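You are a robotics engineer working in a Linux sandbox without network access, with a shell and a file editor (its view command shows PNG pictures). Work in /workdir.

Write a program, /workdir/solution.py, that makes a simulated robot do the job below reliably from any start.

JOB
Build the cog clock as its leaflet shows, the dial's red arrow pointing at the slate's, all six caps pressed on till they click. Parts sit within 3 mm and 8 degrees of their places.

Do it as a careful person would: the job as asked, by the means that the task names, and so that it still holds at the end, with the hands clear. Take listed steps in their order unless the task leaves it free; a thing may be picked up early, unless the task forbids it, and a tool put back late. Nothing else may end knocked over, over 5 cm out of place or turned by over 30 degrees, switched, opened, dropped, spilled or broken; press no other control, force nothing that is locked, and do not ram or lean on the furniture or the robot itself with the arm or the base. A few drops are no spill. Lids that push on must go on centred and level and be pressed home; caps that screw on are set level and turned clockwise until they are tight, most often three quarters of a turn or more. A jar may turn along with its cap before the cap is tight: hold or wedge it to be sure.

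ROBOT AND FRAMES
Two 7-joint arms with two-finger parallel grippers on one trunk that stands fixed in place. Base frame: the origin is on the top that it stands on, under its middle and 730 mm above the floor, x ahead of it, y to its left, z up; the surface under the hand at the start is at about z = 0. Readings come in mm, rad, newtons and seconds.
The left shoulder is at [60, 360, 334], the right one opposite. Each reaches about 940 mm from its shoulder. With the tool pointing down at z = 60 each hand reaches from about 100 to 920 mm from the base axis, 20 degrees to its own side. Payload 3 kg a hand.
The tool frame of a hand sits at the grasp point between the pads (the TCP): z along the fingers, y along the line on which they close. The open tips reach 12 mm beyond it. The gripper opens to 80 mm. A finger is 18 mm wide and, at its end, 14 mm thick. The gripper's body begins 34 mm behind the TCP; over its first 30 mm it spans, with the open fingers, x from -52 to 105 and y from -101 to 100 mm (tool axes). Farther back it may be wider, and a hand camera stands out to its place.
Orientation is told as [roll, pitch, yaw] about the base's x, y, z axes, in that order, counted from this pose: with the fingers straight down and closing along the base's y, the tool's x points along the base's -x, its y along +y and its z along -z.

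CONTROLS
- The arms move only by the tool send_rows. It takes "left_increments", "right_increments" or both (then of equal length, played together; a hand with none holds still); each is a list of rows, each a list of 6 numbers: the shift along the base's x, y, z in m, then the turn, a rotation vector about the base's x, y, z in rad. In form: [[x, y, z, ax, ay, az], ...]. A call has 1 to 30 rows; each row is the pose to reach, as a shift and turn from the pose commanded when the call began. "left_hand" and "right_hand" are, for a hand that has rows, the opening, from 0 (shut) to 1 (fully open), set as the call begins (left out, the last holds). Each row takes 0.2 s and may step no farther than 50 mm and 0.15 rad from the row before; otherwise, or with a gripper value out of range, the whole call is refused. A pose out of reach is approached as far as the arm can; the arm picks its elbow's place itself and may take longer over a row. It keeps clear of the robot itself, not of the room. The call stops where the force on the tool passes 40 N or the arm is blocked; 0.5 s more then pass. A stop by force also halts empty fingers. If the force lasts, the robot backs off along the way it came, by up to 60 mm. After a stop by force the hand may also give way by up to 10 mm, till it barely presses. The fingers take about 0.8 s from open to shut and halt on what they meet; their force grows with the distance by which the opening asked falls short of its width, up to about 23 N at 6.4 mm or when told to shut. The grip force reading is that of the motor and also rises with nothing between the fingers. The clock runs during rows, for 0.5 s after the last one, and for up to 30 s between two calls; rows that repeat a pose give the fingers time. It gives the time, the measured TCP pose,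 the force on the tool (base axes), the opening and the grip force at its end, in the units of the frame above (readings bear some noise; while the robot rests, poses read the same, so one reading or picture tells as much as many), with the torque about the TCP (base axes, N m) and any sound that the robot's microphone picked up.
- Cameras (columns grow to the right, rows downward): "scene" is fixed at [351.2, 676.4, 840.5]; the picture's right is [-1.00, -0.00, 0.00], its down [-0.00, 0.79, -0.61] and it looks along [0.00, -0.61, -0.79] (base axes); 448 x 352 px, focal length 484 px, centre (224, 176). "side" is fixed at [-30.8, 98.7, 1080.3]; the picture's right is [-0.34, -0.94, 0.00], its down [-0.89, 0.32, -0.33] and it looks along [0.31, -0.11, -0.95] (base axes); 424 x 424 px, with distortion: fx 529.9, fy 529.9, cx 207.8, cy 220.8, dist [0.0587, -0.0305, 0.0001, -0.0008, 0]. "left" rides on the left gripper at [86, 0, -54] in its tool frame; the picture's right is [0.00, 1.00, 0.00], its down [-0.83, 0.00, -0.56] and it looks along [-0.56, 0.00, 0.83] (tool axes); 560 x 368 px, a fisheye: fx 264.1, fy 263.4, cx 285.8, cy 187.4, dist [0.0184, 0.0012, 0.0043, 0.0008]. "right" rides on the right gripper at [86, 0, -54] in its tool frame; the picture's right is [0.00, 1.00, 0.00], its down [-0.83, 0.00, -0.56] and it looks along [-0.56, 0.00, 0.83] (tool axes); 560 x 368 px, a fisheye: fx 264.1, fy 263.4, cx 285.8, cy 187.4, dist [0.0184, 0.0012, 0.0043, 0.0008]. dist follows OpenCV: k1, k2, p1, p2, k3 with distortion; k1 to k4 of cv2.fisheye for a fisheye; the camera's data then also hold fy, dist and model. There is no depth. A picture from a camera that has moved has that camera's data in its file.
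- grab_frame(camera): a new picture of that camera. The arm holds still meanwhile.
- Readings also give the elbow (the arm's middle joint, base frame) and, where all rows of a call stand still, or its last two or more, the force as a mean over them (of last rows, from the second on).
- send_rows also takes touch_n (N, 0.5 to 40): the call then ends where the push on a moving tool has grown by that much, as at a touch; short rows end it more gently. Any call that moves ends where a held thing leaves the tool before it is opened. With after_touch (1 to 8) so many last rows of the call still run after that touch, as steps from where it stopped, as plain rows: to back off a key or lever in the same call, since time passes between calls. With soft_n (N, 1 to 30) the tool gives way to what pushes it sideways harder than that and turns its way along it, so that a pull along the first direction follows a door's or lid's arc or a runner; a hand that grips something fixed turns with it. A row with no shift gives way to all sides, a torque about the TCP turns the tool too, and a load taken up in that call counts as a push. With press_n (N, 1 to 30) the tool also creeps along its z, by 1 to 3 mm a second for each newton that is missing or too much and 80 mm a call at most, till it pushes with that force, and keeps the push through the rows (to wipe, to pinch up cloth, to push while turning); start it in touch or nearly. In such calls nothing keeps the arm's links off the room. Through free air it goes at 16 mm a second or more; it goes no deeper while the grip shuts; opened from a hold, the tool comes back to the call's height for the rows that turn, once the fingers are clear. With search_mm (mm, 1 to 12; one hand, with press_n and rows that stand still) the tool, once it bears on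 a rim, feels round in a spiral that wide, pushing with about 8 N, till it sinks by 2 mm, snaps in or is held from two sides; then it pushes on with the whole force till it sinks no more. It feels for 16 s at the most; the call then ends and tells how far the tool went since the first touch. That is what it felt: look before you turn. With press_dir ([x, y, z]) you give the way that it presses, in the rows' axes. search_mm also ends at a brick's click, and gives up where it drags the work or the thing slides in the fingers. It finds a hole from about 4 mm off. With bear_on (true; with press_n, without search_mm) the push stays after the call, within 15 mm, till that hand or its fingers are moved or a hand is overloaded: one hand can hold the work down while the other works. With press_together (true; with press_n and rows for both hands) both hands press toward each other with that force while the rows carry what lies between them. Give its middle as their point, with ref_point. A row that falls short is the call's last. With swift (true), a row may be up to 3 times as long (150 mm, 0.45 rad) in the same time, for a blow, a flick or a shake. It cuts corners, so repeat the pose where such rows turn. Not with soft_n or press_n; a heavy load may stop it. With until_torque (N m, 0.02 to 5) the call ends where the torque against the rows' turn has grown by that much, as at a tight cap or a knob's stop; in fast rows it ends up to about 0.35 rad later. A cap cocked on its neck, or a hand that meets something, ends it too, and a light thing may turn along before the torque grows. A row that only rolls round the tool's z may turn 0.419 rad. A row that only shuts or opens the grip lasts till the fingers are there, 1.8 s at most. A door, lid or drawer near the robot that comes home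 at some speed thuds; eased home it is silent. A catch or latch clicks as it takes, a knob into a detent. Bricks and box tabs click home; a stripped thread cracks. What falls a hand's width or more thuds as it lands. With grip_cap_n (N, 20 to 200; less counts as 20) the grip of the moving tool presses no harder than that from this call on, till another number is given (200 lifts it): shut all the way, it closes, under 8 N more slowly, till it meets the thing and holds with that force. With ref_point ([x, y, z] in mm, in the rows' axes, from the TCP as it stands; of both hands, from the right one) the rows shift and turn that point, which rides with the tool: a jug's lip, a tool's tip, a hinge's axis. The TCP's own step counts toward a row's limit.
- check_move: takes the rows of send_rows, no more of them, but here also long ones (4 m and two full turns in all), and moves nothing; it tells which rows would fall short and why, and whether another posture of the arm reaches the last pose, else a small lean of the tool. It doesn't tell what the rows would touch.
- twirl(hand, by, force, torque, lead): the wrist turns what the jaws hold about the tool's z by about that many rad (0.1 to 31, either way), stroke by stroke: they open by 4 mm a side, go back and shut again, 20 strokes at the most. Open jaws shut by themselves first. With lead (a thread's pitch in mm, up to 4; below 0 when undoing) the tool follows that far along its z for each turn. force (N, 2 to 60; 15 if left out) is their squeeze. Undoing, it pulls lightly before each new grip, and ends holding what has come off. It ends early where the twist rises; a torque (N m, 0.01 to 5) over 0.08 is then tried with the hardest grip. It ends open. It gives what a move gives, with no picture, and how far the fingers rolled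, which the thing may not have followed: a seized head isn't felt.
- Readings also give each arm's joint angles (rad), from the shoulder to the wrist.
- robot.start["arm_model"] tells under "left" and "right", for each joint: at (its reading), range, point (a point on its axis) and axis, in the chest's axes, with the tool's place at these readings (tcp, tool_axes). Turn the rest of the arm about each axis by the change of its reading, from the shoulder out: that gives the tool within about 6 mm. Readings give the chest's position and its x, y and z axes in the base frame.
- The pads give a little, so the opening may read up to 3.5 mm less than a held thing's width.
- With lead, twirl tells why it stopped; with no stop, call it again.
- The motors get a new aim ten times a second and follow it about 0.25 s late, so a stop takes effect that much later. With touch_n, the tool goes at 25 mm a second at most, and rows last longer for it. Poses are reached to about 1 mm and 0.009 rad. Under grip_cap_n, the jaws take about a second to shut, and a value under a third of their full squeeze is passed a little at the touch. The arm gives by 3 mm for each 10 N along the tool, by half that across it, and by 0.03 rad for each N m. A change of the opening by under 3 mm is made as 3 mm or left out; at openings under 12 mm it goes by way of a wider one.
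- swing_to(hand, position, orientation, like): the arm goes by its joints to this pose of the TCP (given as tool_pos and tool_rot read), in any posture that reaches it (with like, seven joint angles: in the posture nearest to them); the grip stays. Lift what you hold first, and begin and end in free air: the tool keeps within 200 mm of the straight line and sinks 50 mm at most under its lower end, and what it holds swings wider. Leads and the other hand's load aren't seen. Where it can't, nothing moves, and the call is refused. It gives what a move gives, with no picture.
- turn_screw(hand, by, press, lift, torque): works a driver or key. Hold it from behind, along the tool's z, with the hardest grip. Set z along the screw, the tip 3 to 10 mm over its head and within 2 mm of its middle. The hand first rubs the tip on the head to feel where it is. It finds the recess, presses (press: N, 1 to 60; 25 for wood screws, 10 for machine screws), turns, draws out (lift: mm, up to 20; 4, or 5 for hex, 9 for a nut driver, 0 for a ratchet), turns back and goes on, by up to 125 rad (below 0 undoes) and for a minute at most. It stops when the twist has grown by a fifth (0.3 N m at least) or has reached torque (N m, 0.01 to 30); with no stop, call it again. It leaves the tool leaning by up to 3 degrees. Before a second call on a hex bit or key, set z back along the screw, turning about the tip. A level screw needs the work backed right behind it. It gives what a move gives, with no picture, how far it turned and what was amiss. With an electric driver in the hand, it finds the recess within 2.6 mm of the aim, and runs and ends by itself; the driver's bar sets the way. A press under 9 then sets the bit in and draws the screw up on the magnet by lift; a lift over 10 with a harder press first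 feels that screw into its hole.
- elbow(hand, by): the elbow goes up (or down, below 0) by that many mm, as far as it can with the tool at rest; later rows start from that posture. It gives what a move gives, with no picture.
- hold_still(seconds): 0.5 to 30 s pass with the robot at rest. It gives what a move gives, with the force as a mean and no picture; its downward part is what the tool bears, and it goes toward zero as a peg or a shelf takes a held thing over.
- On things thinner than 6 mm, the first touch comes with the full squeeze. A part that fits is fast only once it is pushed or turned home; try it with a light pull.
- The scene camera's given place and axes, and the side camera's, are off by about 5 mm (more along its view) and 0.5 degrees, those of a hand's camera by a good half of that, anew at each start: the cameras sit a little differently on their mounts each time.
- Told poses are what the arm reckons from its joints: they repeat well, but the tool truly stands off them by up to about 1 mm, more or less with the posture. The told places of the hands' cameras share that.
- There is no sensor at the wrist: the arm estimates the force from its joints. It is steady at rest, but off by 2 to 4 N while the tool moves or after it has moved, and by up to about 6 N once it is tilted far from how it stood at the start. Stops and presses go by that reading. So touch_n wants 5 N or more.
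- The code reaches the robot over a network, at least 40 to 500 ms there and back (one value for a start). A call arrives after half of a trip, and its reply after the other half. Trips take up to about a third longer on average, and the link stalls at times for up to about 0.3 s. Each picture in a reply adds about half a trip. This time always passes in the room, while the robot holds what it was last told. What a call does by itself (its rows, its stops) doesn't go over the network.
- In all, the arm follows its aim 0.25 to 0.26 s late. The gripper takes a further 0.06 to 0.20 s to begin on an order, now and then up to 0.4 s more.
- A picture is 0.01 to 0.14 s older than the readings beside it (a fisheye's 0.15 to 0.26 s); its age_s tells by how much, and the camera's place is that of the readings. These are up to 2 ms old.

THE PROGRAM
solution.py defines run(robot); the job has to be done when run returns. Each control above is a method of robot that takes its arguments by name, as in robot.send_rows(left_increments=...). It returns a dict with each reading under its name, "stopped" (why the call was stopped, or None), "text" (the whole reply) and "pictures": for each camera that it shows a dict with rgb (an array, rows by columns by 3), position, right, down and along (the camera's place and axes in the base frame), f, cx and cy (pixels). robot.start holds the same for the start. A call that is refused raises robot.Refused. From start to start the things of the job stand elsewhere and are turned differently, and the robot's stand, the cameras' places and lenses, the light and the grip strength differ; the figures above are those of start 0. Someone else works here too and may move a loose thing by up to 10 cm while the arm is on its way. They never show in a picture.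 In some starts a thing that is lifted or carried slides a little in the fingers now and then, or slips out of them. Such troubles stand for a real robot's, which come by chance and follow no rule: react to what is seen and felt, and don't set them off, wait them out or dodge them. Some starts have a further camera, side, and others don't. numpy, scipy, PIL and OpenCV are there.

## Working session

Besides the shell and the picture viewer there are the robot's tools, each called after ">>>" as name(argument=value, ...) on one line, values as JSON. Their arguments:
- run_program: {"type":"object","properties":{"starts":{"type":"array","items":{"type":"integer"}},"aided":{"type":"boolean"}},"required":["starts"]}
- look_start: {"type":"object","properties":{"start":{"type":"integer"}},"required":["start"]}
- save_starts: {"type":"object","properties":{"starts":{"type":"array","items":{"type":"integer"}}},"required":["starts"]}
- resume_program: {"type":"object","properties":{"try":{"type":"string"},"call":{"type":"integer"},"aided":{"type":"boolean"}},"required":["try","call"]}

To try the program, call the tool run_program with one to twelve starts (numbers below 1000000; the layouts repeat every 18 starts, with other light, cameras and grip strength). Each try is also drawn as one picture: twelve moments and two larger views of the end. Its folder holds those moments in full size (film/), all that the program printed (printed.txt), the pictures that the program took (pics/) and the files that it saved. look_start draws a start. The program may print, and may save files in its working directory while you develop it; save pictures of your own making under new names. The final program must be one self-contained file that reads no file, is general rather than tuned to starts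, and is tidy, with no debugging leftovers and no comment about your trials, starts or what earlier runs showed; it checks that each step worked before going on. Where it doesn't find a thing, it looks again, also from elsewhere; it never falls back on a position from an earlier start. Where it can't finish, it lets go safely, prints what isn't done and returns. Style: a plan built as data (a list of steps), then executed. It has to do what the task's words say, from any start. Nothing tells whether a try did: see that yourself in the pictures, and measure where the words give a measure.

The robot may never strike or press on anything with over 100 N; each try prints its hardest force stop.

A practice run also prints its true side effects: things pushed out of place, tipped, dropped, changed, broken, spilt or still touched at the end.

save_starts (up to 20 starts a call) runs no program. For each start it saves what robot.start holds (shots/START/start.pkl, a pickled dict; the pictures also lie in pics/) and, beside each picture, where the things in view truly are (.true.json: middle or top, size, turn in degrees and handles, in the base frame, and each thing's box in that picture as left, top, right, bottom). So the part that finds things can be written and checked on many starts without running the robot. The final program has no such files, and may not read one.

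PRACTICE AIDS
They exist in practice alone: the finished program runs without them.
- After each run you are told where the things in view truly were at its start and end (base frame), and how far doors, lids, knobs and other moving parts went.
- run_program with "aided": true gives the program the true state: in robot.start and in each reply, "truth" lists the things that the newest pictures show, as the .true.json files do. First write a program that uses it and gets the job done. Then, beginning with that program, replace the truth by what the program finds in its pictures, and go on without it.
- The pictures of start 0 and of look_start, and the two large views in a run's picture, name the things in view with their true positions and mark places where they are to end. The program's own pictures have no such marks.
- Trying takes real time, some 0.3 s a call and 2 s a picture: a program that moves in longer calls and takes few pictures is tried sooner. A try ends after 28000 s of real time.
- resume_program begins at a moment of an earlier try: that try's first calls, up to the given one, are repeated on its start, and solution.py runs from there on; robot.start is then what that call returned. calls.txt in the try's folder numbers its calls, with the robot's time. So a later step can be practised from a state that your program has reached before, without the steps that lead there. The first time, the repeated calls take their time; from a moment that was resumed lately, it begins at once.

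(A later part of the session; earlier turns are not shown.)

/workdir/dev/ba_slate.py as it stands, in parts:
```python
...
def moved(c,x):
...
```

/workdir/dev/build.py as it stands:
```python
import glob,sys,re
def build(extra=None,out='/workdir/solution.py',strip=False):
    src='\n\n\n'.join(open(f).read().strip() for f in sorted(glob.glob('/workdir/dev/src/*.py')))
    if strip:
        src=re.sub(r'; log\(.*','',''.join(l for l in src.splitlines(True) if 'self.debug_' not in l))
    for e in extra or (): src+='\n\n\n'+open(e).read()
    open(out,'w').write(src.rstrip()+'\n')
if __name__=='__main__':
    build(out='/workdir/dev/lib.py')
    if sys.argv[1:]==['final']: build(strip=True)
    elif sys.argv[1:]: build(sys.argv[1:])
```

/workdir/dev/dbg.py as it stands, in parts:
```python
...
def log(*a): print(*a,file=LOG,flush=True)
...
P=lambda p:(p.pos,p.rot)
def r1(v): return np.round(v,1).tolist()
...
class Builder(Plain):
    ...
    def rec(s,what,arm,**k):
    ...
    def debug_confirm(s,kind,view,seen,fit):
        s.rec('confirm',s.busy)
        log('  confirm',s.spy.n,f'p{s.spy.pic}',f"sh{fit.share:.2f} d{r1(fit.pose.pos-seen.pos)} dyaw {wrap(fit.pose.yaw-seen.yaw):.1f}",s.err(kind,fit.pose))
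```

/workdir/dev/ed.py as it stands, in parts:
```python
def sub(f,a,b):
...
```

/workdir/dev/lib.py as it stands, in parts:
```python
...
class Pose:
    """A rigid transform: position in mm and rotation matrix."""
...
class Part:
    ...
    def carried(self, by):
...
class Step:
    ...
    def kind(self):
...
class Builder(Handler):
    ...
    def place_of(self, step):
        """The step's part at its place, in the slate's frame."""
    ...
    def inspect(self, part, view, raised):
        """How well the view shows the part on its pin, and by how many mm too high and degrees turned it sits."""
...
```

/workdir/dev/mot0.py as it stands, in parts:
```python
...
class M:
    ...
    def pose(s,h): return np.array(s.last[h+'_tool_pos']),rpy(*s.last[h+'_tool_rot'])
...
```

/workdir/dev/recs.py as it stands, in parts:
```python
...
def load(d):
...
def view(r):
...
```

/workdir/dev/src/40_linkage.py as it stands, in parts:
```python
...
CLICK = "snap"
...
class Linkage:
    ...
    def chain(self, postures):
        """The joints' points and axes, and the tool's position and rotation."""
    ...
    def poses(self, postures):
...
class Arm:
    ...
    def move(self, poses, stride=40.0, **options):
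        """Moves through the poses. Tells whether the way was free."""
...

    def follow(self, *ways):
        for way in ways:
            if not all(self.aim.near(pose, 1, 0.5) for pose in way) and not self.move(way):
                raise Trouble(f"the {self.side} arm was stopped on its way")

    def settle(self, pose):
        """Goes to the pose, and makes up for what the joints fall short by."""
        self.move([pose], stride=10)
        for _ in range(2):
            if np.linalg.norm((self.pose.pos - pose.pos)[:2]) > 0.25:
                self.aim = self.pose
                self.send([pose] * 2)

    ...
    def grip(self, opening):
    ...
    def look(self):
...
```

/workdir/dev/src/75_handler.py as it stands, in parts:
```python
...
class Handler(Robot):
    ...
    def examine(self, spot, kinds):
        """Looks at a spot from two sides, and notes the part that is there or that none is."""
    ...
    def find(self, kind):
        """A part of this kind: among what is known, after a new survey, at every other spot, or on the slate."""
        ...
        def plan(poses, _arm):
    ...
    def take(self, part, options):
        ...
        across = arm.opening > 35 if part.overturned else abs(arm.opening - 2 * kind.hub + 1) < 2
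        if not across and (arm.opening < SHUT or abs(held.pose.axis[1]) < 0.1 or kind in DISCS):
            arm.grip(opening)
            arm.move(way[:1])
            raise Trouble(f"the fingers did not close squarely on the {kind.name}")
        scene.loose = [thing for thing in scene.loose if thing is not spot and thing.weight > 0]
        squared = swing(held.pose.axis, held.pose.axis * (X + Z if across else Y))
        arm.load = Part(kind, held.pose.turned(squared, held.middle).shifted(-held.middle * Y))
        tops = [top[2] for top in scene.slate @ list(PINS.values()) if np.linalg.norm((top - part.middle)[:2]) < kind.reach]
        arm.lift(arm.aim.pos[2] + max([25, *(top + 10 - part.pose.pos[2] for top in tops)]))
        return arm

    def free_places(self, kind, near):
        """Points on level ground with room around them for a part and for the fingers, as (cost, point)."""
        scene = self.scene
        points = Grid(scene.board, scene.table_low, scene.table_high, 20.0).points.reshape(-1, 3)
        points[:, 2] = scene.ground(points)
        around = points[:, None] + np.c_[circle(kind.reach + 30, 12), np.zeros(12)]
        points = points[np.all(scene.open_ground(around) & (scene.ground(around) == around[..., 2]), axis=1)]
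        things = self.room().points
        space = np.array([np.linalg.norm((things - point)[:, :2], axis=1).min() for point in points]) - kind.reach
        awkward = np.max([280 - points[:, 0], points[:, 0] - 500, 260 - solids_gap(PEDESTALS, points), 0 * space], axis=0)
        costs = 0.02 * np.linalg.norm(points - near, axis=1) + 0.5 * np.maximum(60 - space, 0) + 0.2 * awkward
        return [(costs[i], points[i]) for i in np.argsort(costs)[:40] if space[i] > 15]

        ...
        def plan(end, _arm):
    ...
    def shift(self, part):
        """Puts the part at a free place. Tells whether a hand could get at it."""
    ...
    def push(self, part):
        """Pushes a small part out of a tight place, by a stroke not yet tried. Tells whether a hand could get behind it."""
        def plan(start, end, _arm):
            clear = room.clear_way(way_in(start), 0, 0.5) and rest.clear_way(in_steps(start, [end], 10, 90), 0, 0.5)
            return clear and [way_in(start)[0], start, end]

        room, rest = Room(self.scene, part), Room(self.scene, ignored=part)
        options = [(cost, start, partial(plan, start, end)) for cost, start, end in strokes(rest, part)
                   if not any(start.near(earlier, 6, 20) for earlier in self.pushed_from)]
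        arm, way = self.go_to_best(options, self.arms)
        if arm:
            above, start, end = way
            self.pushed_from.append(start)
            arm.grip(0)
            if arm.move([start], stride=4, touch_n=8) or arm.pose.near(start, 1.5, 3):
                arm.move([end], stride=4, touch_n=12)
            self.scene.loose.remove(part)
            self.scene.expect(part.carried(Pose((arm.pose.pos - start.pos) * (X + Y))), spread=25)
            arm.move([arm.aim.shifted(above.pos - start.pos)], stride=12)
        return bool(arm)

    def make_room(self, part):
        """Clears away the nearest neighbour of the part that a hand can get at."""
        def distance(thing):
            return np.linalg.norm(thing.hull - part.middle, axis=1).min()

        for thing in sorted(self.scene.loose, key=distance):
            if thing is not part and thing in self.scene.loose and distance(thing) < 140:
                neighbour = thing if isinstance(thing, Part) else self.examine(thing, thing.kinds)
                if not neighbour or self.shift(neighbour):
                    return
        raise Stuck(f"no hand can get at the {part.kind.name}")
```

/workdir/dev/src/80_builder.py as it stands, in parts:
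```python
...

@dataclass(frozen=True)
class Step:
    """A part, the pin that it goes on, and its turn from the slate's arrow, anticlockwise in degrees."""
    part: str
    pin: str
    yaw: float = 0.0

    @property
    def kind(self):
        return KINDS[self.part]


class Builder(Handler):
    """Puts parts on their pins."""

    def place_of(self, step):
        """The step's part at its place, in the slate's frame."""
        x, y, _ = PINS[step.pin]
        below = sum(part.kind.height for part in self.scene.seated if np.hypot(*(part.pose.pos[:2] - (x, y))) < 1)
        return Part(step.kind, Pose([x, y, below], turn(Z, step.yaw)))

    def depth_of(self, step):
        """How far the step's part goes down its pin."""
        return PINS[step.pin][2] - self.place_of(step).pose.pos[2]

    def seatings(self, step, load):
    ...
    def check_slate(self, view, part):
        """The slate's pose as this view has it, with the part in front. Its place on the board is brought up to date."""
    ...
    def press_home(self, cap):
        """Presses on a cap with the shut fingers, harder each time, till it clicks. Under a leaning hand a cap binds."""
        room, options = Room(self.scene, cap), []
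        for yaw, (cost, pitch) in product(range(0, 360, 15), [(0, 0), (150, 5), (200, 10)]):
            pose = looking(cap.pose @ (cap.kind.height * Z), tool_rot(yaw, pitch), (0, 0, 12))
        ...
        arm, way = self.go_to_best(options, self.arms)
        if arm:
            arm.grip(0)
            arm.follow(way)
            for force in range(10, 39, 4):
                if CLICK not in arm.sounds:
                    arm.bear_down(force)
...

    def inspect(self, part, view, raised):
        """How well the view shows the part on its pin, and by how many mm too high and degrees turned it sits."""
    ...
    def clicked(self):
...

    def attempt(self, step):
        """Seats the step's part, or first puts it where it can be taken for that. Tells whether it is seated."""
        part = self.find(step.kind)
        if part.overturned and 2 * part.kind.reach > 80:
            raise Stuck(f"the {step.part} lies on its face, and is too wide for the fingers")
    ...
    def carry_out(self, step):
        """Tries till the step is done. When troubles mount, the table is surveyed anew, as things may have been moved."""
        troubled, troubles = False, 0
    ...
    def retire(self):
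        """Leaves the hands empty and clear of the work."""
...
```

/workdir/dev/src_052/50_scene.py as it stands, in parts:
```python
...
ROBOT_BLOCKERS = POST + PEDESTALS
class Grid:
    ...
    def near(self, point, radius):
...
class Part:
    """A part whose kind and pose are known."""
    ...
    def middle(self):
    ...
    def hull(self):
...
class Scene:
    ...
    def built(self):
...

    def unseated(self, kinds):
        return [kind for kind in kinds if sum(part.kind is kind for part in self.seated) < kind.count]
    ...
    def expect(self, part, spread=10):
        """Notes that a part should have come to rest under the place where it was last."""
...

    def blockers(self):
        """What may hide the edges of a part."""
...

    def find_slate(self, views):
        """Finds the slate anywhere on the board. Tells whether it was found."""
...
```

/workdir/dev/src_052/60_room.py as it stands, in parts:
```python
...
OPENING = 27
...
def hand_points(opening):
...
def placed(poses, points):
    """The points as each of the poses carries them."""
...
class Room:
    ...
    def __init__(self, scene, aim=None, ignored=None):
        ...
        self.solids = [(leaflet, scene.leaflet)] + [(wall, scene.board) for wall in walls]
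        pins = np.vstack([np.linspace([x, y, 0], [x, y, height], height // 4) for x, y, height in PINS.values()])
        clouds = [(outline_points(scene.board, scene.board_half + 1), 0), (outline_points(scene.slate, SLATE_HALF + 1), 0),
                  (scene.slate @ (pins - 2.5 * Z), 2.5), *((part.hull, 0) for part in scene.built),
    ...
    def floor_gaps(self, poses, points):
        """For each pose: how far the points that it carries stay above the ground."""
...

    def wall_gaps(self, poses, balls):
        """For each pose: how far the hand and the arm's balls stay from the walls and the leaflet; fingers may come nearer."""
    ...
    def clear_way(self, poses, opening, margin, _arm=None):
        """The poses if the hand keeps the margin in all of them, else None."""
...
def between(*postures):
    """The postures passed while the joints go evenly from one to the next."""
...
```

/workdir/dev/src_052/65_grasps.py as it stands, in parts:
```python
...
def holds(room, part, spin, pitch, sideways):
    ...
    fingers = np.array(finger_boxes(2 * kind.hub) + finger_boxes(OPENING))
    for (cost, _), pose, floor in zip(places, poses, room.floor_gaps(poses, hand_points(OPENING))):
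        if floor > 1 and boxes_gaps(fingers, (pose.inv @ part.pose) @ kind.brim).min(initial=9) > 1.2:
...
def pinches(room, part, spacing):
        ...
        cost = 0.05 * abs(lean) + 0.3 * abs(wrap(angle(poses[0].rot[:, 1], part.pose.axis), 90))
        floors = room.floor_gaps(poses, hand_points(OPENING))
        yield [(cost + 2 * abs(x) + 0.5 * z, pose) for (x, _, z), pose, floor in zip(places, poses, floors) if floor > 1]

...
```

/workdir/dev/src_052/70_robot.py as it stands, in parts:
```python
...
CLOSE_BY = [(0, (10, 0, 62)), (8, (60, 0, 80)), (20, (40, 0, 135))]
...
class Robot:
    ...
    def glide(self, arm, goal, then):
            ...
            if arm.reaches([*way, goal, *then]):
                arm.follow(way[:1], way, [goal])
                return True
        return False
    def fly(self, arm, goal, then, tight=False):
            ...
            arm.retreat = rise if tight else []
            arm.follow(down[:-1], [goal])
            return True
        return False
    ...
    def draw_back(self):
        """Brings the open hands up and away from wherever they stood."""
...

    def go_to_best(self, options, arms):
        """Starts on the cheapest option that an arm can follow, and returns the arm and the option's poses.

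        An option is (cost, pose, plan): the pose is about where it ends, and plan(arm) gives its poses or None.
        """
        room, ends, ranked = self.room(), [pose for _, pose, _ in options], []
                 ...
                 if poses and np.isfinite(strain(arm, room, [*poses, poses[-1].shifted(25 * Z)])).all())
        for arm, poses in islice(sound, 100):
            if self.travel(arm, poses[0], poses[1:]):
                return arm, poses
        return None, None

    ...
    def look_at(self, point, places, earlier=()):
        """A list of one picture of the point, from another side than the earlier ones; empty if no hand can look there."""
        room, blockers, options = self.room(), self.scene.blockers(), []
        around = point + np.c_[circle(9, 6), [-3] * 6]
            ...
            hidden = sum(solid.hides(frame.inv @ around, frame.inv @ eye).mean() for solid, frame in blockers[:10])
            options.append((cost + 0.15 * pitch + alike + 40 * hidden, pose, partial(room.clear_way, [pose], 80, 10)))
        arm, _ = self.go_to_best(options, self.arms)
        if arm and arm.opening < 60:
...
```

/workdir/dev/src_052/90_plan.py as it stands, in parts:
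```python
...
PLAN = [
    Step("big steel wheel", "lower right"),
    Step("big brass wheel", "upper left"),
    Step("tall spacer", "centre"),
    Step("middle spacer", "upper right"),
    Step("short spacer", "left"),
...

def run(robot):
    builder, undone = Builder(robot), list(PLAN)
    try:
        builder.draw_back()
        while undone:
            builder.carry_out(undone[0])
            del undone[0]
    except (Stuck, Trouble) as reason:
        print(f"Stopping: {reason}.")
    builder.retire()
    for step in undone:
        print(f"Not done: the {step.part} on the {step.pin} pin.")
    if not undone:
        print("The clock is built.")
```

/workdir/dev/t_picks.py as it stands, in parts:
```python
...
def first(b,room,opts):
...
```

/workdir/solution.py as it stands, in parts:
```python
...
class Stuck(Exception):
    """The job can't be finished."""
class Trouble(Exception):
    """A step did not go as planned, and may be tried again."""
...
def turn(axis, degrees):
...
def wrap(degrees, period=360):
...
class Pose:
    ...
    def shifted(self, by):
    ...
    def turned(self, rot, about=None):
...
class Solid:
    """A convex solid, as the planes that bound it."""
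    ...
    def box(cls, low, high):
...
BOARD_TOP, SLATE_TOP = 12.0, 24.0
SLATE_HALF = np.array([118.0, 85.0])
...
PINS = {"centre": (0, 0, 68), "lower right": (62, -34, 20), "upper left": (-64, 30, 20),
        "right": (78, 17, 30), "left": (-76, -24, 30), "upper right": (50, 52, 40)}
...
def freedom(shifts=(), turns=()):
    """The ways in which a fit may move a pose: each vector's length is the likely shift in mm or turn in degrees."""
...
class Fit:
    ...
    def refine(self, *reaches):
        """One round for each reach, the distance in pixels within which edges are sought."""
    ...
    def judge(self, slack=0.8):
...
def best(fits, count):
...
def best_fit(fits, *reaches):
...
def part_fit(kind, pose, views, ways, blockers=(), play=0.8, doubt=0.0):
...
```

```bash
cd /workdir; cat dev/recs.py; cat dev/pics.py; ls dev; ls runs/*/rec.pkl | wc -l; tail -5 runs/062_start1050/printed.txt; cat dev/x_hidden.py
```

```text
import sys,os; os.environ['OMP_NUM_THREADS']=os.environ['OPENBLAS_NUM_THREADS']='1'; sys.path.insert(0,'/workdir/dev')
import pickle,glob,numpy as np,lib,data
from lib import *
cv2.setNumThreads(1)
def files(d): return sorted((f[:-4] for f in glob.glob(f'{d}/pics/*.png') if '/000_' not in f),key=lambda f:int(f.split('/')[-1].split('_')[0]))
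def load(d):
    R=pickle.load(open(d+'/rec.pkl','rb')); F=files(d)
    for r in R:
        r['file']=F[r['pic']-1] if r['pic']<=len(F) else None
        r['slate']=Pose(*r['slate']); r['seated']=[Part(KINDS[k],Pose(*p)) for k,p in r['seated']]
        r['load']=r['load'] and Part(KINDS[r['load'][0]],Pose(*r['load'][1])); r['step']=Step(*r['step']); r['dir']=d
        for k in('end','at'):
            if k in r: r[k]=Pose(*r[k])
    return R
def view(r):
    p=data.pic(r['file']); v=View(p,r['opening'],Pose(r['mount'],CAMERA_MOUNT.rot)); v.tint-=r['tint']; v.rgb=p['rgb']; return v
class B(Builder):
    def __init__(s,r):
        s.scene=Scene.__new__(Scene); s.scene.slate=r['slate']; s.scene.seated=r['seated']; s.scene.loose=[]; s.scene.board=Pose([340,0,12]); s.scene.board_half=np.array([165.,370])
    def debug_slate(s,v,f): s.sf=f
    def debug_load(s,a,v,f,g): s.firm,s.slid=f,g
class A:
    def __init__(s,r): s.load=r['load']
import sys,cv2,numpy as np,glob
# pics.py dir n n n ... : contact sheet of the program's pictures (rotated so that the fingers are at the top)
d=sys.argv[1]; ims=[]
for n in sys.argv[2:]:
    f=sorted((f for f in glob.glob(f'{d}/pics/*.png') if '/000_' not in f),key=lambda f:int(f.split('/')[-1].split('_')[0]))[int(n)-1]; im=cv2.imread(f); im=(255*(im/255.)**0.75).astype(np.uint8)
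    cv2.putText(im,f.split('/')[-1],(4,16),0,0.5,(0,255,255),1,cv2.LINE_AA); ims.append(im)
c=min(3,len(ims))
while len(ims)%c: ims.append(ims[0]*0)
cv2.imwrite('/workdir/view/a.png',np.vstack([np.hstack(ims[i:i+c]) for i in range(0,len(ims),c)]))
ba_slate.py
brief.py
build.py
data.py
dbg.py
draw.py
ed.py
gather.py
geo.py
hard.pkl
lib.py
mot.py
mot0.py
pics.py
recs.py
scan1.py
scan2.py
scanview.py
selfmap.py
sheet.py
src
src_018
src_036
src_038
src_046
src_052
survey_old.py
t_align.py
t_bias.py
t_conf.py
t_cover.py
t_dial.py
t_edge.py
t_faint.py
t_flip.py
t_hard.py
t_ik.py
t_moves.py
t_opts.py
t_orc.py
t_p10.py
t_p11.py
t_p2.py
t_p3.py
t_p4.py
t_p5.py
t_p6.py
t_p7.py
t_p8.py
t_p9.py
t_picks.py
t_pre.py
t_push.py
t_q.py
t_reach.py
t_rec.py
t_right.py
t_self.py
t_self2.py
t_self3.py
t_self4.py
t_self5.py
t_self6.py
t_self7.py
t_shape.py
t_show.py
t_slide.py
t_spots.py
t_stand.py
t_stock.py
t_survey.py
t_tall.py
t_terms.py
t_why.py
touch1.py
truth_tab.py
x_cap.py
x_corner.py
x_elbow.py
x_flip.py
x_glide.py
x_hidden.py
x_near.py
x_o2.py
x_oracle.py
x_shift.py
x_tip.py
88
dial: the dial slipped out of the fingers
hour hand: the hour hand does not sit right
The clock is built.


PLAN[:] = [PLAN[0], PLAN[9]]
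Sound = Builder
class Builder(Sound):
    target = None
    def free_places(s, kind, near):
        if s.target is not None and not getattr(s, "placed", False):
            return [(0, s.target.pose.pos * (X + Y) + 20.5 * d + Z * s.scene.ground(s.target.middle[None])[0]) for d in (Y, -Y, X, -X)]
        return super().free_places(kind, near)
    def grasps_to_seat(s, part, step):
        for cost, pose, plan in super().grasps_to_seat(part, step):
            yield cost + (200 * (1 - abs(pose.rot[:, 1] @ s.along)) if s.target is not None else 0), pose, plan
    def carry_out(s, step):
        if step.part == "cap":
            s.step = step
            a = s.find(step.kind); s.scene.loose.remove(a)
            b = s.find(step.kind); s.scene.loose.append(a)
            arm = s.take(b, s.grasps_to_shift(b, steady_holds))
            s.target = a
            s.put_aside(arm); s.placed = True
            hidden = s.scene.loose.pop()
            s.along = unit((hidden.middle - a.middle) * (X + Y))
            log("HIDDEN", r1(hidden.middle), "beside", r1(a.middle))
        super().carry_out(step)
```

```bash
cd /workdir; nproc; cat > dev/t_audit.py <<'E'
from recs import *
from multiprocessing import Pool
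class C(B):
    def debug_confirm(s,*a): pass
def one(d):
    out=[]
    try: R=load(d)
    except Exception as e: return out
    for i,r in enumerate(R):
        if r['what']!='confirm' or not r['file']: continue
        b=C(r); b.scene.board,b.scene.board_half=Pose(*r['board'][0]),r['board'][1]
        step=r['step']; place=b.place_of(step); v=view(r)
        stack=[p for p in r['seated'] if np.hypot(*(p.pose.pos-place.pose.pos)[:2])<1]
        for p in stack:
            if p.kind.family=='spacer': continue
            b.scene.seated=[q for q in r['seated'] if q is not p]+[place]
            try: sh,hi,tu=b.inspect(p.carried(b.scene.slate),v,0)
            except Trouble: continue
            out.append((d.split('/')[-1],r['pic'],step.part,p.kind.name,sh,hi,tu))
    return out
if __name__=='__main__':
    ds=sorted(glob.glob('/workdir/runs/062_*')+glob.glob('/workdir/runs/04[6-9]_*')+glob.glob('/workdir/runs/050_*'))
    ds=[d for d in ds if os.path.exists(d+'/rec.pkl')]
    with Pool(4) as P: out=sum(P.map(one,ds),[])
    pickle.dump(out,open('/tmp/audit.pkl','wb'))
    from collections import defaultdict
    G=defaultdict(list)
    for o in out: G[o[2],o[3]].append(o)
    for k,v in G.items():
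        a=np.array([o[4:] for o in v]); print(k,len(v),'share min/10%/med',np.round(np.percentile(a[:,0],[0,10,50]),2),'high',np.round(np.percentile(a[:,1],[0,50,100]),1),'turn',np.round(np.percentile(a[:,2],[0,10,50,90,100]),1))
        if k[1] in('dial','hour hand','minute hand'):
            for o in v:
                if o[4]<0.3 or abs(o[6])>4 or abs(o[5])>2: print('    ',o[:2],np.round(o[4:],2))
E
python dev/build.py; cd dev; time python t_audit.py
```

```text
2
('cap', 'big steel wheel') 20 share min/10%/med [0.47 0.5  0.62] high [-0.9  0.8  1.4] turn [-3.  -0.8  0.   0.4  0.7]
('hour hand', 'dial') 19 share min/10%/med [0.6  0.71 0.78] high [-0.5 -0.1  0.2] turn [-8.7 -1.2 -0.3  1.1  3.1]
     ('062_start1050', 122) [ 0.6   0.2  -8.66]
('minute hand', 'dial') 17 share min/10%/med [0.67 0.69 0.79] high [-0.6 -0.1  0.3] turn [-9.2 -1.1  0.7  2.  12.2]
     ('062_start1030', 109) [ 0.68 -0.05 12.2 ]
     ('062_start1050', 125) [ 0.71 -0.59 -9.16]
('minute hand', 'hour hand') 17 share min/10%/med [0.55 0.59 0.71] high [-1.3 -0.3  1.7] turn [-2.8 -0.8  0.2  1.6  2.6]
('cap', 'dial') 19 share min/10%/med [0.68 0.71 0.77] high [-0.6 -0.2  0.1] turn [-7.4 -1.4  0.6  1.2  1.5]
     ('062_start1050', 130) [ 0.71 -0.34 -7.42]
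('cap', 'hour hand') 19 share min/10%/med [0.59 0.6  0.67] high [-1.1 -0.4  0.3] turn [-3.5 -1.1 -0.2  1.2  1.6]
('cap', 'minute hand') 19 share min/10%/med [0.34 0.38 0.51] high [-0.9 -0.2  1.1] turn [-3.9 -2.9 -0.1  1.2  3. ]
('cap', 'big brass wheel') 15 share min/10%/med [0.07 0.57 0.65] high [-0.9 -0.2  0.8] turn [-2.5 -1.  -0.   0.4  0.4]
('cap', 'copper wheel') 23 share min/10%/med [0.53 0.55 0.59] high [-0.9  0.1  2.2] turn [-1.8 -0.8  0.3  1.3  2.6]
('cap', 'teal wheel') 20 share min/10%/med [0.53 0.58 0.7 ] high [-0.9 -0.2  0.1] turn [-0.8 -0.4  0.2  1.1  2.2]
('cap', 'small brass wheel') 18 share min/10%/med [0.58 0.62 0.66] high [-0.9 -0.   1.5] turn [-2.5 -1.5 -0.6  0.6  1.3]
real	0m39.024s
user	1m14.328s
sys	0m0.502s
```

```bash
cd /workdir; sed -n 1,40p dev/src/20_shapes.py; cd dev; sed -e 's/b.scene.seated=\[q for q in r\[.seated.\] if q is not p\]+\[place\]/b.scene.seated=r["seated"]/' t_audit.py > /tmp/t_audit2.py; PYTHONPATH=/workdir/dev python /tmp/t_audit2.py; cd ..; python dev/pics.py runs/062_start1030 108 109
```

```text
# ---------------------------------------------------------------- shapes


class Solid:
    """A convex solid, as the planes that bound it."""

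    def __init__(self, normals, points):
        self.normals = np.array(normals, float)
        self.offsets = np.einsum("ij,ij->i", self.normals, np.array(points, float))

    @classmethod
    def box(cls, low, high):
        return cls([-X, -Y, -Z, X, Y, Z], [low] * 3 + [high] * 3)

    def distance(self, points):
        return (points @ self.normals.T - self.offsets).max(axis=-1)

    def hides(self, points, eye, shrink=0.15):
        """Which of the points the solid hides from the eye."""
        start = points @ self.normals.T - self.offsets + shrink
        rate = self.normals @ eye - self.offsets + shrink - start
        crossing = -start / np.where(np.abs(rate) < 1e-9, 1e-9, rate)
        enter = np.where(rate < 0, crossing, 0).max(axis=1)
        leave = np.where(rate < 0, 1, crossing).min(axis=1)
        return np.maximum(enter, 0) < np.minimum(leave, 1)


class Shape:
    """A rigid thing as short pieces of edge, each between two faces, and as convex solids."""

    SMOOTH, CREASE, PAINT, LIGHT_LINE, DARK_LINE = range(5)

    def __init__(self, spacing=2.0):
        self.spacing = spacing
        self.solids = []
        self.points, self.along, self.face_a, self.face_b = (np.zeros((0, 3)) for _ in range(4))
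        self.style = np.zeros(0, int)

    def edge(self, start, end, face_a, face_b, style):
        """For paint, face_a is the surface's normal and face_b points to the darker side."""Traceback (most recent call last):
  File "/tmp/t_audit2.py", line 1, in <module>
    from recs import *
  File "/workdir/dev/recs.py", line 2, in <module>
    import pickle,glob,numpy as np,lib,data
  File "/workdir/dev/lib.py", line 6, in <module>
    import cv2
ModuleNotFoundError: No module named 'cv2'
```

View /workdir/view/a.png

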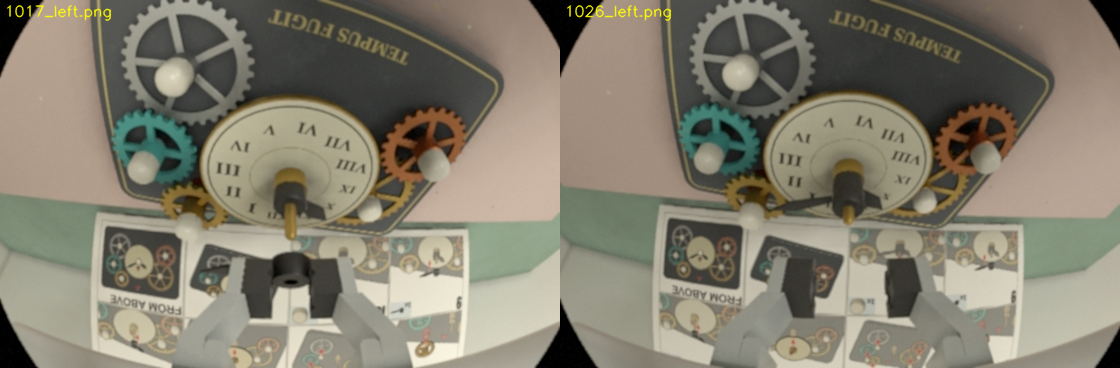

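```bash
cd /workdir/dev; cp /tmp/t_audit2.py t_audit2.py; python t_audit2.py; cat ed.py
```

```text
('cap', 'big steel wheel') 20 share min/10%/med [0.41 0.44 0.55] high [-1.   0.7  1.3] turn [-3.  -0.8  0.   0.5  0.7]
('hour hand', 'dial') 19 share min/10%/med [0.6  0.66 0.77] high [-0.8 -0.1  0.2] turn [-8.6 -2.1 -0.5  1.1  3.1]
     ('062_start1050', 122) [ 0.6   0.22 -8.64]
     ('062_start1150', 115) [ 0.69  0.07 -5.09]
('minute hand', 'dial') 17 share min/10%/med [0.63 0.68 0.78] high [-0.6 -0.1  0.3] turn [-130.6   -4.5   -0.     1.4    2.7]
     ('049_start623', 58) [   0.76   -0.45 -130.61]
     ('062_start1050', 125) [ 0.71 -0.56 -9.37]
('minute hand', 'hour hand') 17 share min/10%/med [0.36 0.37 0.5 ] high [-2.1 -0.2  2. ] turn [-87.2  -1.8   0.1   1.2   2.5]
     ('050_start489', 120) [0.53 2.01 0.78]
     ('062_start1030', 109) [  0.38  -2.06 -87.24]
('cap', 'dial') 19 share min/10%/med [0.65 0.68 0.79] high [-0.6 -0.2  0.1] turn [-7.4 -1.3  0.5  1.2  1.3]
     ('062_start1050', 130) [ 0.68 -0.32 -7.42]
('cap', 'hour hand') 19 share min/10%/med [0.51 0.57 0.67] high [-1.1 -0.4  0.2] turn [-3.4 -1.1 -0.1  1.   1.7]
('cap', 'minute hand') 19 share min/10%/med [0.18 0.21 0.28] high [-0.9 -0.   0.7] turn [-3.6 -2.6 -0.2  1.1  2.3]
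     ('049_start489', 72) [ 0.21 -0.56  0.22]
     ('049_start623', 63) [0.18 0.   1.25]
     ('049_start644', 65) [ 0.23 -0.07  1.05]
     ('050_start489', 125) [ 0.28 -0.44  0.45]
     ('062_start1030', 117) [ 0.22  0.26 -0.73]
     ('062_start1071', 129) [ 0.28 -0.11 -3.63]
     ('062_start1071', 130) [ 0.27 -0.02 -2.84]
     ('062_start1090', 132) [ 0.2  -0.32 -2.55]
     ('062_start1150', 127) [0.28 0.54 0.04]
     ('062_start1160', 116) [ 0.23  0.36 -0.76]
     ('062_start1205', 146) [ 0.24  0.33 -0.91]
('cap', 'big brass wheel') 15 share min/10%/med [0.07 0.52 0.57] high [-0.9 -0.2  0.6] turn [-2.  -1.  -0.   0.4  0.4]
('cap', 'copper wheel') 23 share min/10%/med [0.43 0.44 0.48] high [-0.9  0.1  2.1] turn [-1.8 -0.8  0.2  1.3  2.6]
('cap', 'teal wheel') 20 share min/10%/med [0.42 0.45 0.56] high [-0.8 -0.2  0.2] turn [-0.8 -0.4  0.1  1.   2.2]
('cap', 'small brass wheel') 18 share min/10%/med [0.43 0.45 0.49] high [-0.9 -0.   1.1] turn [-2.6 -1.4 -0.5  0.7  1.2]
def sub(f,a,b):
    f='/workdir/dev/src/'+f if '/' not in f else f
    s=open(f).read(); assert s.count(a)==1,(f,a,s.count(a)); open(f,'w').write(s.replace(a,b))
def between(f,a,b,new):
    """replace from the start of a up to (not including) b"""
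    f='/workdir/dev/src/'+f if '/' not in f else f
    s=open(f).read(); assert s.count(a)==1,(f,a,s.count(a)); i=s.index(a); j=s.index(b,i+len(a)) if b else len(s); open(f,'w').write(s[:i]+new+s[j:])
```

```bash
cd /workdir; cp -r dev/src dev/src_062; cat > dev/e1.py <<'E'
from ed import *
# --- the fingers stay above what lies under a part on a pin
sub('60_room.py','''        pins = np.vstack([np.linspace([x, y, 0], [x, y, height], height // 4) for x, y, height in PINS.values()])
''','''        self.pin_tops = scene.pin_tops
        pins = np.vstack([np.linspace([x, y, 0], [x, y, height], height // 4) for x, y, height in PINS.values()])
''')
sub('60_room.py','''    def wall_gaps(self, poses, balls):''','''    def depth_gaps(self, poses, part):
        """For each pose: how far the hand stays above the ground and, if the part is on a pin, above the hub under it."""
        threaded = np.linalg.norm((self.pin_tops - part.middle)[:, :2], axis=1).min() < part.kind.hub
        lowest = placed(poses, hand_points(OPENING))[..., 2].min(axis=1)
        return np.minimum(self.floor_gaps(poses, hand_points(OPENING)), lowest - threaded * (part.hull[:, 2].min() + 1.5))

    def wall_gaps(self, poses, balls):''')
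sub('65_grasps.py','zip(places, poses, room.floor_gaps(poses, hand_points(OPENING))):','zip(places, poses, room.depth_gaps(poses, part)):')
sub('65_grasps.py','''        floors = room.floor_gaps(poses, hand_points(OPENING))
''','''        floors = room.depth_gaps(poses, part)
''')
sub('50_scene.py','''    def unseated(self, kinds):''','''    @property
    def pin_tops(self):
        return self.slate @ list(PINS.values())

    def stack(self, pin):
        """The parts that are seated on a pin, from the bottom up."""
        return [part for part in self.seated if np.hypot(*(part.pose.pos - PINS[pin])[:2]) < 1]

    def unseated(self, kinds):''')
sub('75_handler.py','for top in scene.slate @ list(PINS.values()) if','for top in scene.pin_tops if')
between('50_scene.py','    def blockers(self):','    def find_slate','''    def blockers(self, places=None):
        """What may hide the edges of a part: the ground, the robot, and the seated parts or those at the given places."""
        found = [(Solid.box([*-self.board_half + 1, -BOARD_TOP], [*self.board_half - 1, -1]), self.board), *ROBOT_BLOCKERS]
        if self.slate is not None:
            found.append((Solid.box([*-SLATE_HALF + 3, -12], [*SLATE_HALF - 3, -1]), self.slate))
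        places = self.seated if places is None else places
        return found + [(solid, self.slate @ place.pose) for place in places for solid in place.kind.shape.solids]

''')
# --- narrow the fingers before the way, and take its last leg slowly
between('40_linkage.py','    def follow(self, *ways):','    def settle','''    def follow(self, *ways, stride=40.0):
        for way in ways:
            if not all(self.aim.near(pose, 1, 0.5) for pose in way) and not self.move(way, stride):
                raise Trouble(f"the {self.side} arm was stopped on its way")

''')
sub('70_robot.py','''                arm.follow(way[:1], way, [goal])
''','''                arm.follow(way[:1], way)
                arm.follow([goal], stride=5)
''')
sub('70_robot.py','''            arm.follow(down[:-1], [goal])
''','''            arm.follow(down[:-1])
            arm.follow([goal], stride=5)
''')
sub('70_robot.py','''    def go_to_best(self, options, arms):
        """Starts on the cheapest option that an arm can follow, and returns the arm and the option's poses.

        An option is (cost, pose, plan): the pose is about where it ends, and plan(arm) gives its poses or None.
''','''    def go_to_best(self, options, arms, widest=OPENING):
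        """Starts on the cheapest option that an arm can follow, and returns the arm and the option's poses.

        An option is (cost, pose, plan): the pose is about where it ends, and plan(arm) gives its poses or None.
        Empty fingers that stand wider than the plans allow for are narrowed first.
''')
sub('70_robot.py','''        for arm, poses in islice(sound, 100):
''','''        for arm, poses in islice(sound, 100):
            if not arm.load and arm.opening > widest + 3:
                arm.grip(widest)
''')
between('70_robot.py','''        room, blockers, options = self.room(), self.scene.blockers(), []''','''        around = point''','''        def plan(pose, _arm):
            return room.clear_way([pose], 80, 10) and room.clear_way([pose], OPENING, 10)

        room, blockers, options = self.room(), self.scene.blockers(), []
''')
sub('70_robot.py','partial(room.clear_way, [pose], 80, 10)))','partial(plan, pose)))')
sub('70_robot.py','arm, _ = self.go_to_best(options, self.arms)','arm, _ = self.go_to_best(options, self.arms, widest=80)')
sub('75_handler.py','''        arm, way = self.go_to_best(options, self.arms)
        if arm:
            above, start, end = way''','''        arm, way = self.go_to_best(options, self.arms, widest=0)
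        if arm:
            above, start, end = way''')
sub('75_handler.py','''            self.pushed_from.append(start)
            arm.grip(0)
''','''            self.pushed_from.append(start)
''')
sub('80_builder.py','''            arm.follow(way)
''','''            arm.follow(way, stride=5)
''')
# --- things that lie on the pin come off first
between('75_handler.py','    def make_room(self, part):',None,'''    def clear_away(self, thing):
        """Puts a part, or what lies at a spot, at a free place. Tells whether it is out of the way."""
        part = thing if isinstance(thing, Part) else self.examine(thing, thing.kinds)
        return not part or self.shift(part)

    def make_room(self, part):
        """Clears away the nearest neighbour of the part that a hand can get at."""
        def distance(thing):
            return np.linalg.norm(thing.hull - part.middle, axis=1).min()

        for thing in sorted(self.scene.loose, key=distance):
            if thing is not part and thing in self.scene.loose and distance(thing) < 140 and self.clear_away(thing):
                return
        raise Stuck(f"no hand can get at the {part.kind.name}")
''')
sub('80_builder.py','''class Builder(Handler):
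    """Puts parts on their pins."""
''','''@dataclass(frozen=True)
class Finding:
    """How well a view shows a part on its pin, and by how many mm too high and degrees turned it sits."""
    share: float
    high: float
    turned: float

    @property
    def amiss(self):
        return self.high > 2 or abs(self.turned) > 5

    @property
    def reassuring(self):
        return self.share > 0.35 and not self.amiss

    def corrected(self, pose):
        return pose.turned(turn(Z, self.turned)).shifted(max(self.high, 0) * Z)


class Builder(Handler):
    """Puts parts on their pins."""

    def undone(self, plan):
        return [step for step in plan if not (self.scene and step.kind in [part.kind for part in self.scene.stack(step.pin)])]
''')
between('80_builder.py','''        x, y, _ = PINS[step.pin]
        below =''','''    def depth_of''','''        below = sum(part.kind.height for part in self.scene.stack(step.pin))
        return Part(step.kind, Pose([*PINS[step.pin][:2], below], turn(Z, step.yaw)))

''')
between('80_builder.py','    def inspect(self, part, view, raised):','        for _ in range(2):\n            if is_cap','''    def inspect(self, place, newest, view, raised):
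        """What the view shows of the part at a place, with the newest part put on."""
        scene, kind = self.scene, replace(place.kind, colour=replace(place.kind.colour, margin=0.3))
        seen = self.check_slate(view, newest.carried(scene.slate)) @ place.pose
        ways = freedom([0.4 * X, 0.4 * Y, 3 * Z], [8 * Z] if kind.period else [])
        blockers = scene.blockers([other for other in [*scene.seated, newest] if other is not place])
        guesses = [[seen.turned(turn(Z, yaw)).shifted(height * Z) for height in np.arange(0, max(raised, 0) + 2, 4)]
                   for yaw in np.arange(0, kind.period or 1, 12)]
        straight, *turned = ([part_fit(kind, pose, [view], ways, blockers, play=0) for pose in row] for row in guesses)
        fit = best_fit(straight, 6, 4, 3, 2, 2)
        for guess in best((guess.judge(2.5) for guess in chain(*turned)), 3):
            if guess.refine(6, 4, 3, 2, 2).judge().net > fit.net + 15:
                fit = guess
        self.debug_confirm(kind, view, seen, fit)
        return Finding(fit.share, (fit.pose.pos - seen.pos)[2], wrap(fit.pose.yaw - seen.yaw, kind.period or 360))

    def appraise(self, place, newest, view, raised=0.0):
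        """Inspects the part at a place, in case of doubt also from another side."""
        findings = [self.inspect(place, newest, view, raised)]
        if not findings[0].reassuring:
            others = self.look_at(self.scene.slate @ place.middle, CLOSE_BY, [view])
            findings += [self.inspect(place, newest, other, raised) for other in others]
        return max(findings, key=lambda finding: (finding.reassuring, finding.share))

    def still_true(self, stack, newest, view):
        """Whether each dial and hand of a stack still points as it should. From one that doesn't up, all count as loose again."""
        scene = self.scene
        for i, place in enumerate(stack):
            if place.kind.period == 360 and (finding := self.appraise(place, newest, view)).amiss:
                print(f"The {place.kind.name} no longer sits right, and has to go on anew."); log("  UNSEAT", place.kind.name)
                scene.seated = [other for other in scene.seated if other not in stack[i:]]
                scene.loose += [Part(other.kind, finding.corrected(scene.slate @ other.pose)) for other in stack[i:]]
                return False
        return True

    def confirm(self, arm, step, raised):
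        """Counts the part as seated, once it is seen that it and those under it sit right, and that a cap has clicked."""
        scene, place, is_cap = self.scene, self.place_of(step), step.kind.family == "cap"
        scene.loose.append(part := place.carried(scene.slate))
        if not (is_cap and CLICK in arm.sounds):
            view = arm.look()
            finding = self.appraise(place, place, view, raised)
            if finding.share < 0.24:
                scene.loose.remove(part)
                scene.expect(part, spread=35)
                raise Trouble(f"the {step.part} is not on its pin")
            part.pose = finding.corrected(scene.slate @ place.pose)
            if not self.still_true(scene.stack(step.pin), place, view):
                return
            if finding.amiss and not is_cap:
                raise Trouble(f"the {step.part} does not sit right")
''')
between('80_builder.py','    def attempt(self, step):','        if part.overturned and 2','''    def free_pin(self, pin, part):
        """Takes off a pin, from the top down, whatever lies loose on it besides the part."""
        top = self.scene.slate @ PINS[pin]
        for thing in sorted(self.scene.loose, key=lambda thing: -thing.middle[2]):
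            if thing is not part and thing in self.scene.loose and np.linalg.norm((thing.middle - top)[:2]) < 6:
                if not self.clear_away(thing):
                    raise Stuck(f"the {pin} pin can't be freed")

    def attempt(self, step):
        """Puts the step's part on its pin, or first where it can be taken for that. Tells whether it went on."""
        part = self.find(step.kind)
        self.free_pin(step.pin, part)
''')
sub('80_builder.py','"""Tries till the step is done. When troubles mount, the table is surveyed anew, as things may have been moved."""','"""Tries till the part is on. When troubles mount, the table is surveyed anew, as things may have been moved."""')
between('90_plan.py','def run(robot):',None,'''def run(robot):
    builder = Builder(robot)
    try:
        builder.draw_back()
        for _ in range(2 * len(PLAN)):
            if undone := builder.undone(PLAN):
                builder.carry_out(undone[0])
    except (Stuck, Trouble) as reason:
        print(f"Stopping: {reason}.")
    builder.retire()
    for step in (undone := builder.undone(PLAN)):
        print(f"Not done: the {step.part} on the {step.pin} pin.")
    if not undone:
        print("The clock is built.")
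''')
sub('/workdir/dev/dbg.py','''log('  confirm',s.spy.n,f'p{s.spy.pic}',f"sh{fit.share:.2f} d{r1(fit.pose.pos-seen.pos)} dyaw {wrap(fit.pose.yaw-seen.yaw):.1f}",''','''log('  confirm',s.spy.n,f'p{s.spy.pic}',f"sh{fit.share:.2f} d{r1(fit.pose.pos-seen.pos)} dyaw {wrap(fit.pose.yaw-seen.yaw):.1f}",kind.name,''')
E
cd dev && python e1.py && rm e1.py && cd .. && python dev/build.py dev/dbg.py && python -c "import ast;ast.parse(open('solution.py').read())"; awk 'length>130' dev/src/*.py
```

```text
(no output)
```

```bash
cd /workdir; cat > dev/e1.py <<'E'
from ed import *
between('80_builder.py','    def free_pin(self, pin, part):','        if part.overturned and 2','''    def rider(self, pin, part):
        """The topmost thing, other than the part, that lies loose on a pin; None if there is none."""
        top = self.scene.slate @ PINS[pin]
        riders = [thing for thing in self.scene.loose if thing is not part and np.linalg.norm((thing.middle - top)[:2]) < 6]
        return max(riders, key=lambda thing: thing.middle[2], default=None)

    def attempt(self, step):
        """Puts the step's part on, or first frees its pin or puts it where it can be taken. Tells whether it went on."""
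        part = self.find(step.kind)
        if rider := self.rider(step.pin, part):
            if not self.clear_away(rider):
                raise Stuck(f"the {step.pin} pin can't be freed")
            return False
''')
E
cd dev && python e1.py && rm e1.py && cd ..
cat > dev/x_turned.py <<'E'
PLAN[:] = [PLAN[2], *PLAN[14:]]
Sound = Builder
class Builder(Sound):
    def __init__(s, robot):
        super().__init__(robot); s.mode = int(abs(robot.start["left_tool_pos"][0]) * 10) % 3; s.once = True; log("MODE", s.mode)
    def carry_out(s, step):
        if s.once and step.part == ["dial", "hour hand", "dial"][s.mode]:
            s.once = False
            super().carry_out(replace(step, yaw=step.yaw + 11))
            place = s.scene.seated[-1]; place.pose = place.pose.turned(turn(Z, -11))
        else:
            super().carry_out(step)
    def still_true(s, stack, newest, view):
        if s.mode == 2 and newest.kind.name != "cap" and not getattr(s, "late", False): return True
        s.late = True
        return super().still_true(stack, newest, view)
E
python dev/build.py dev/dbg.py dev/x_turned.py; awk 'length>130' dev/src/*.py
```

```text
(no output)
```

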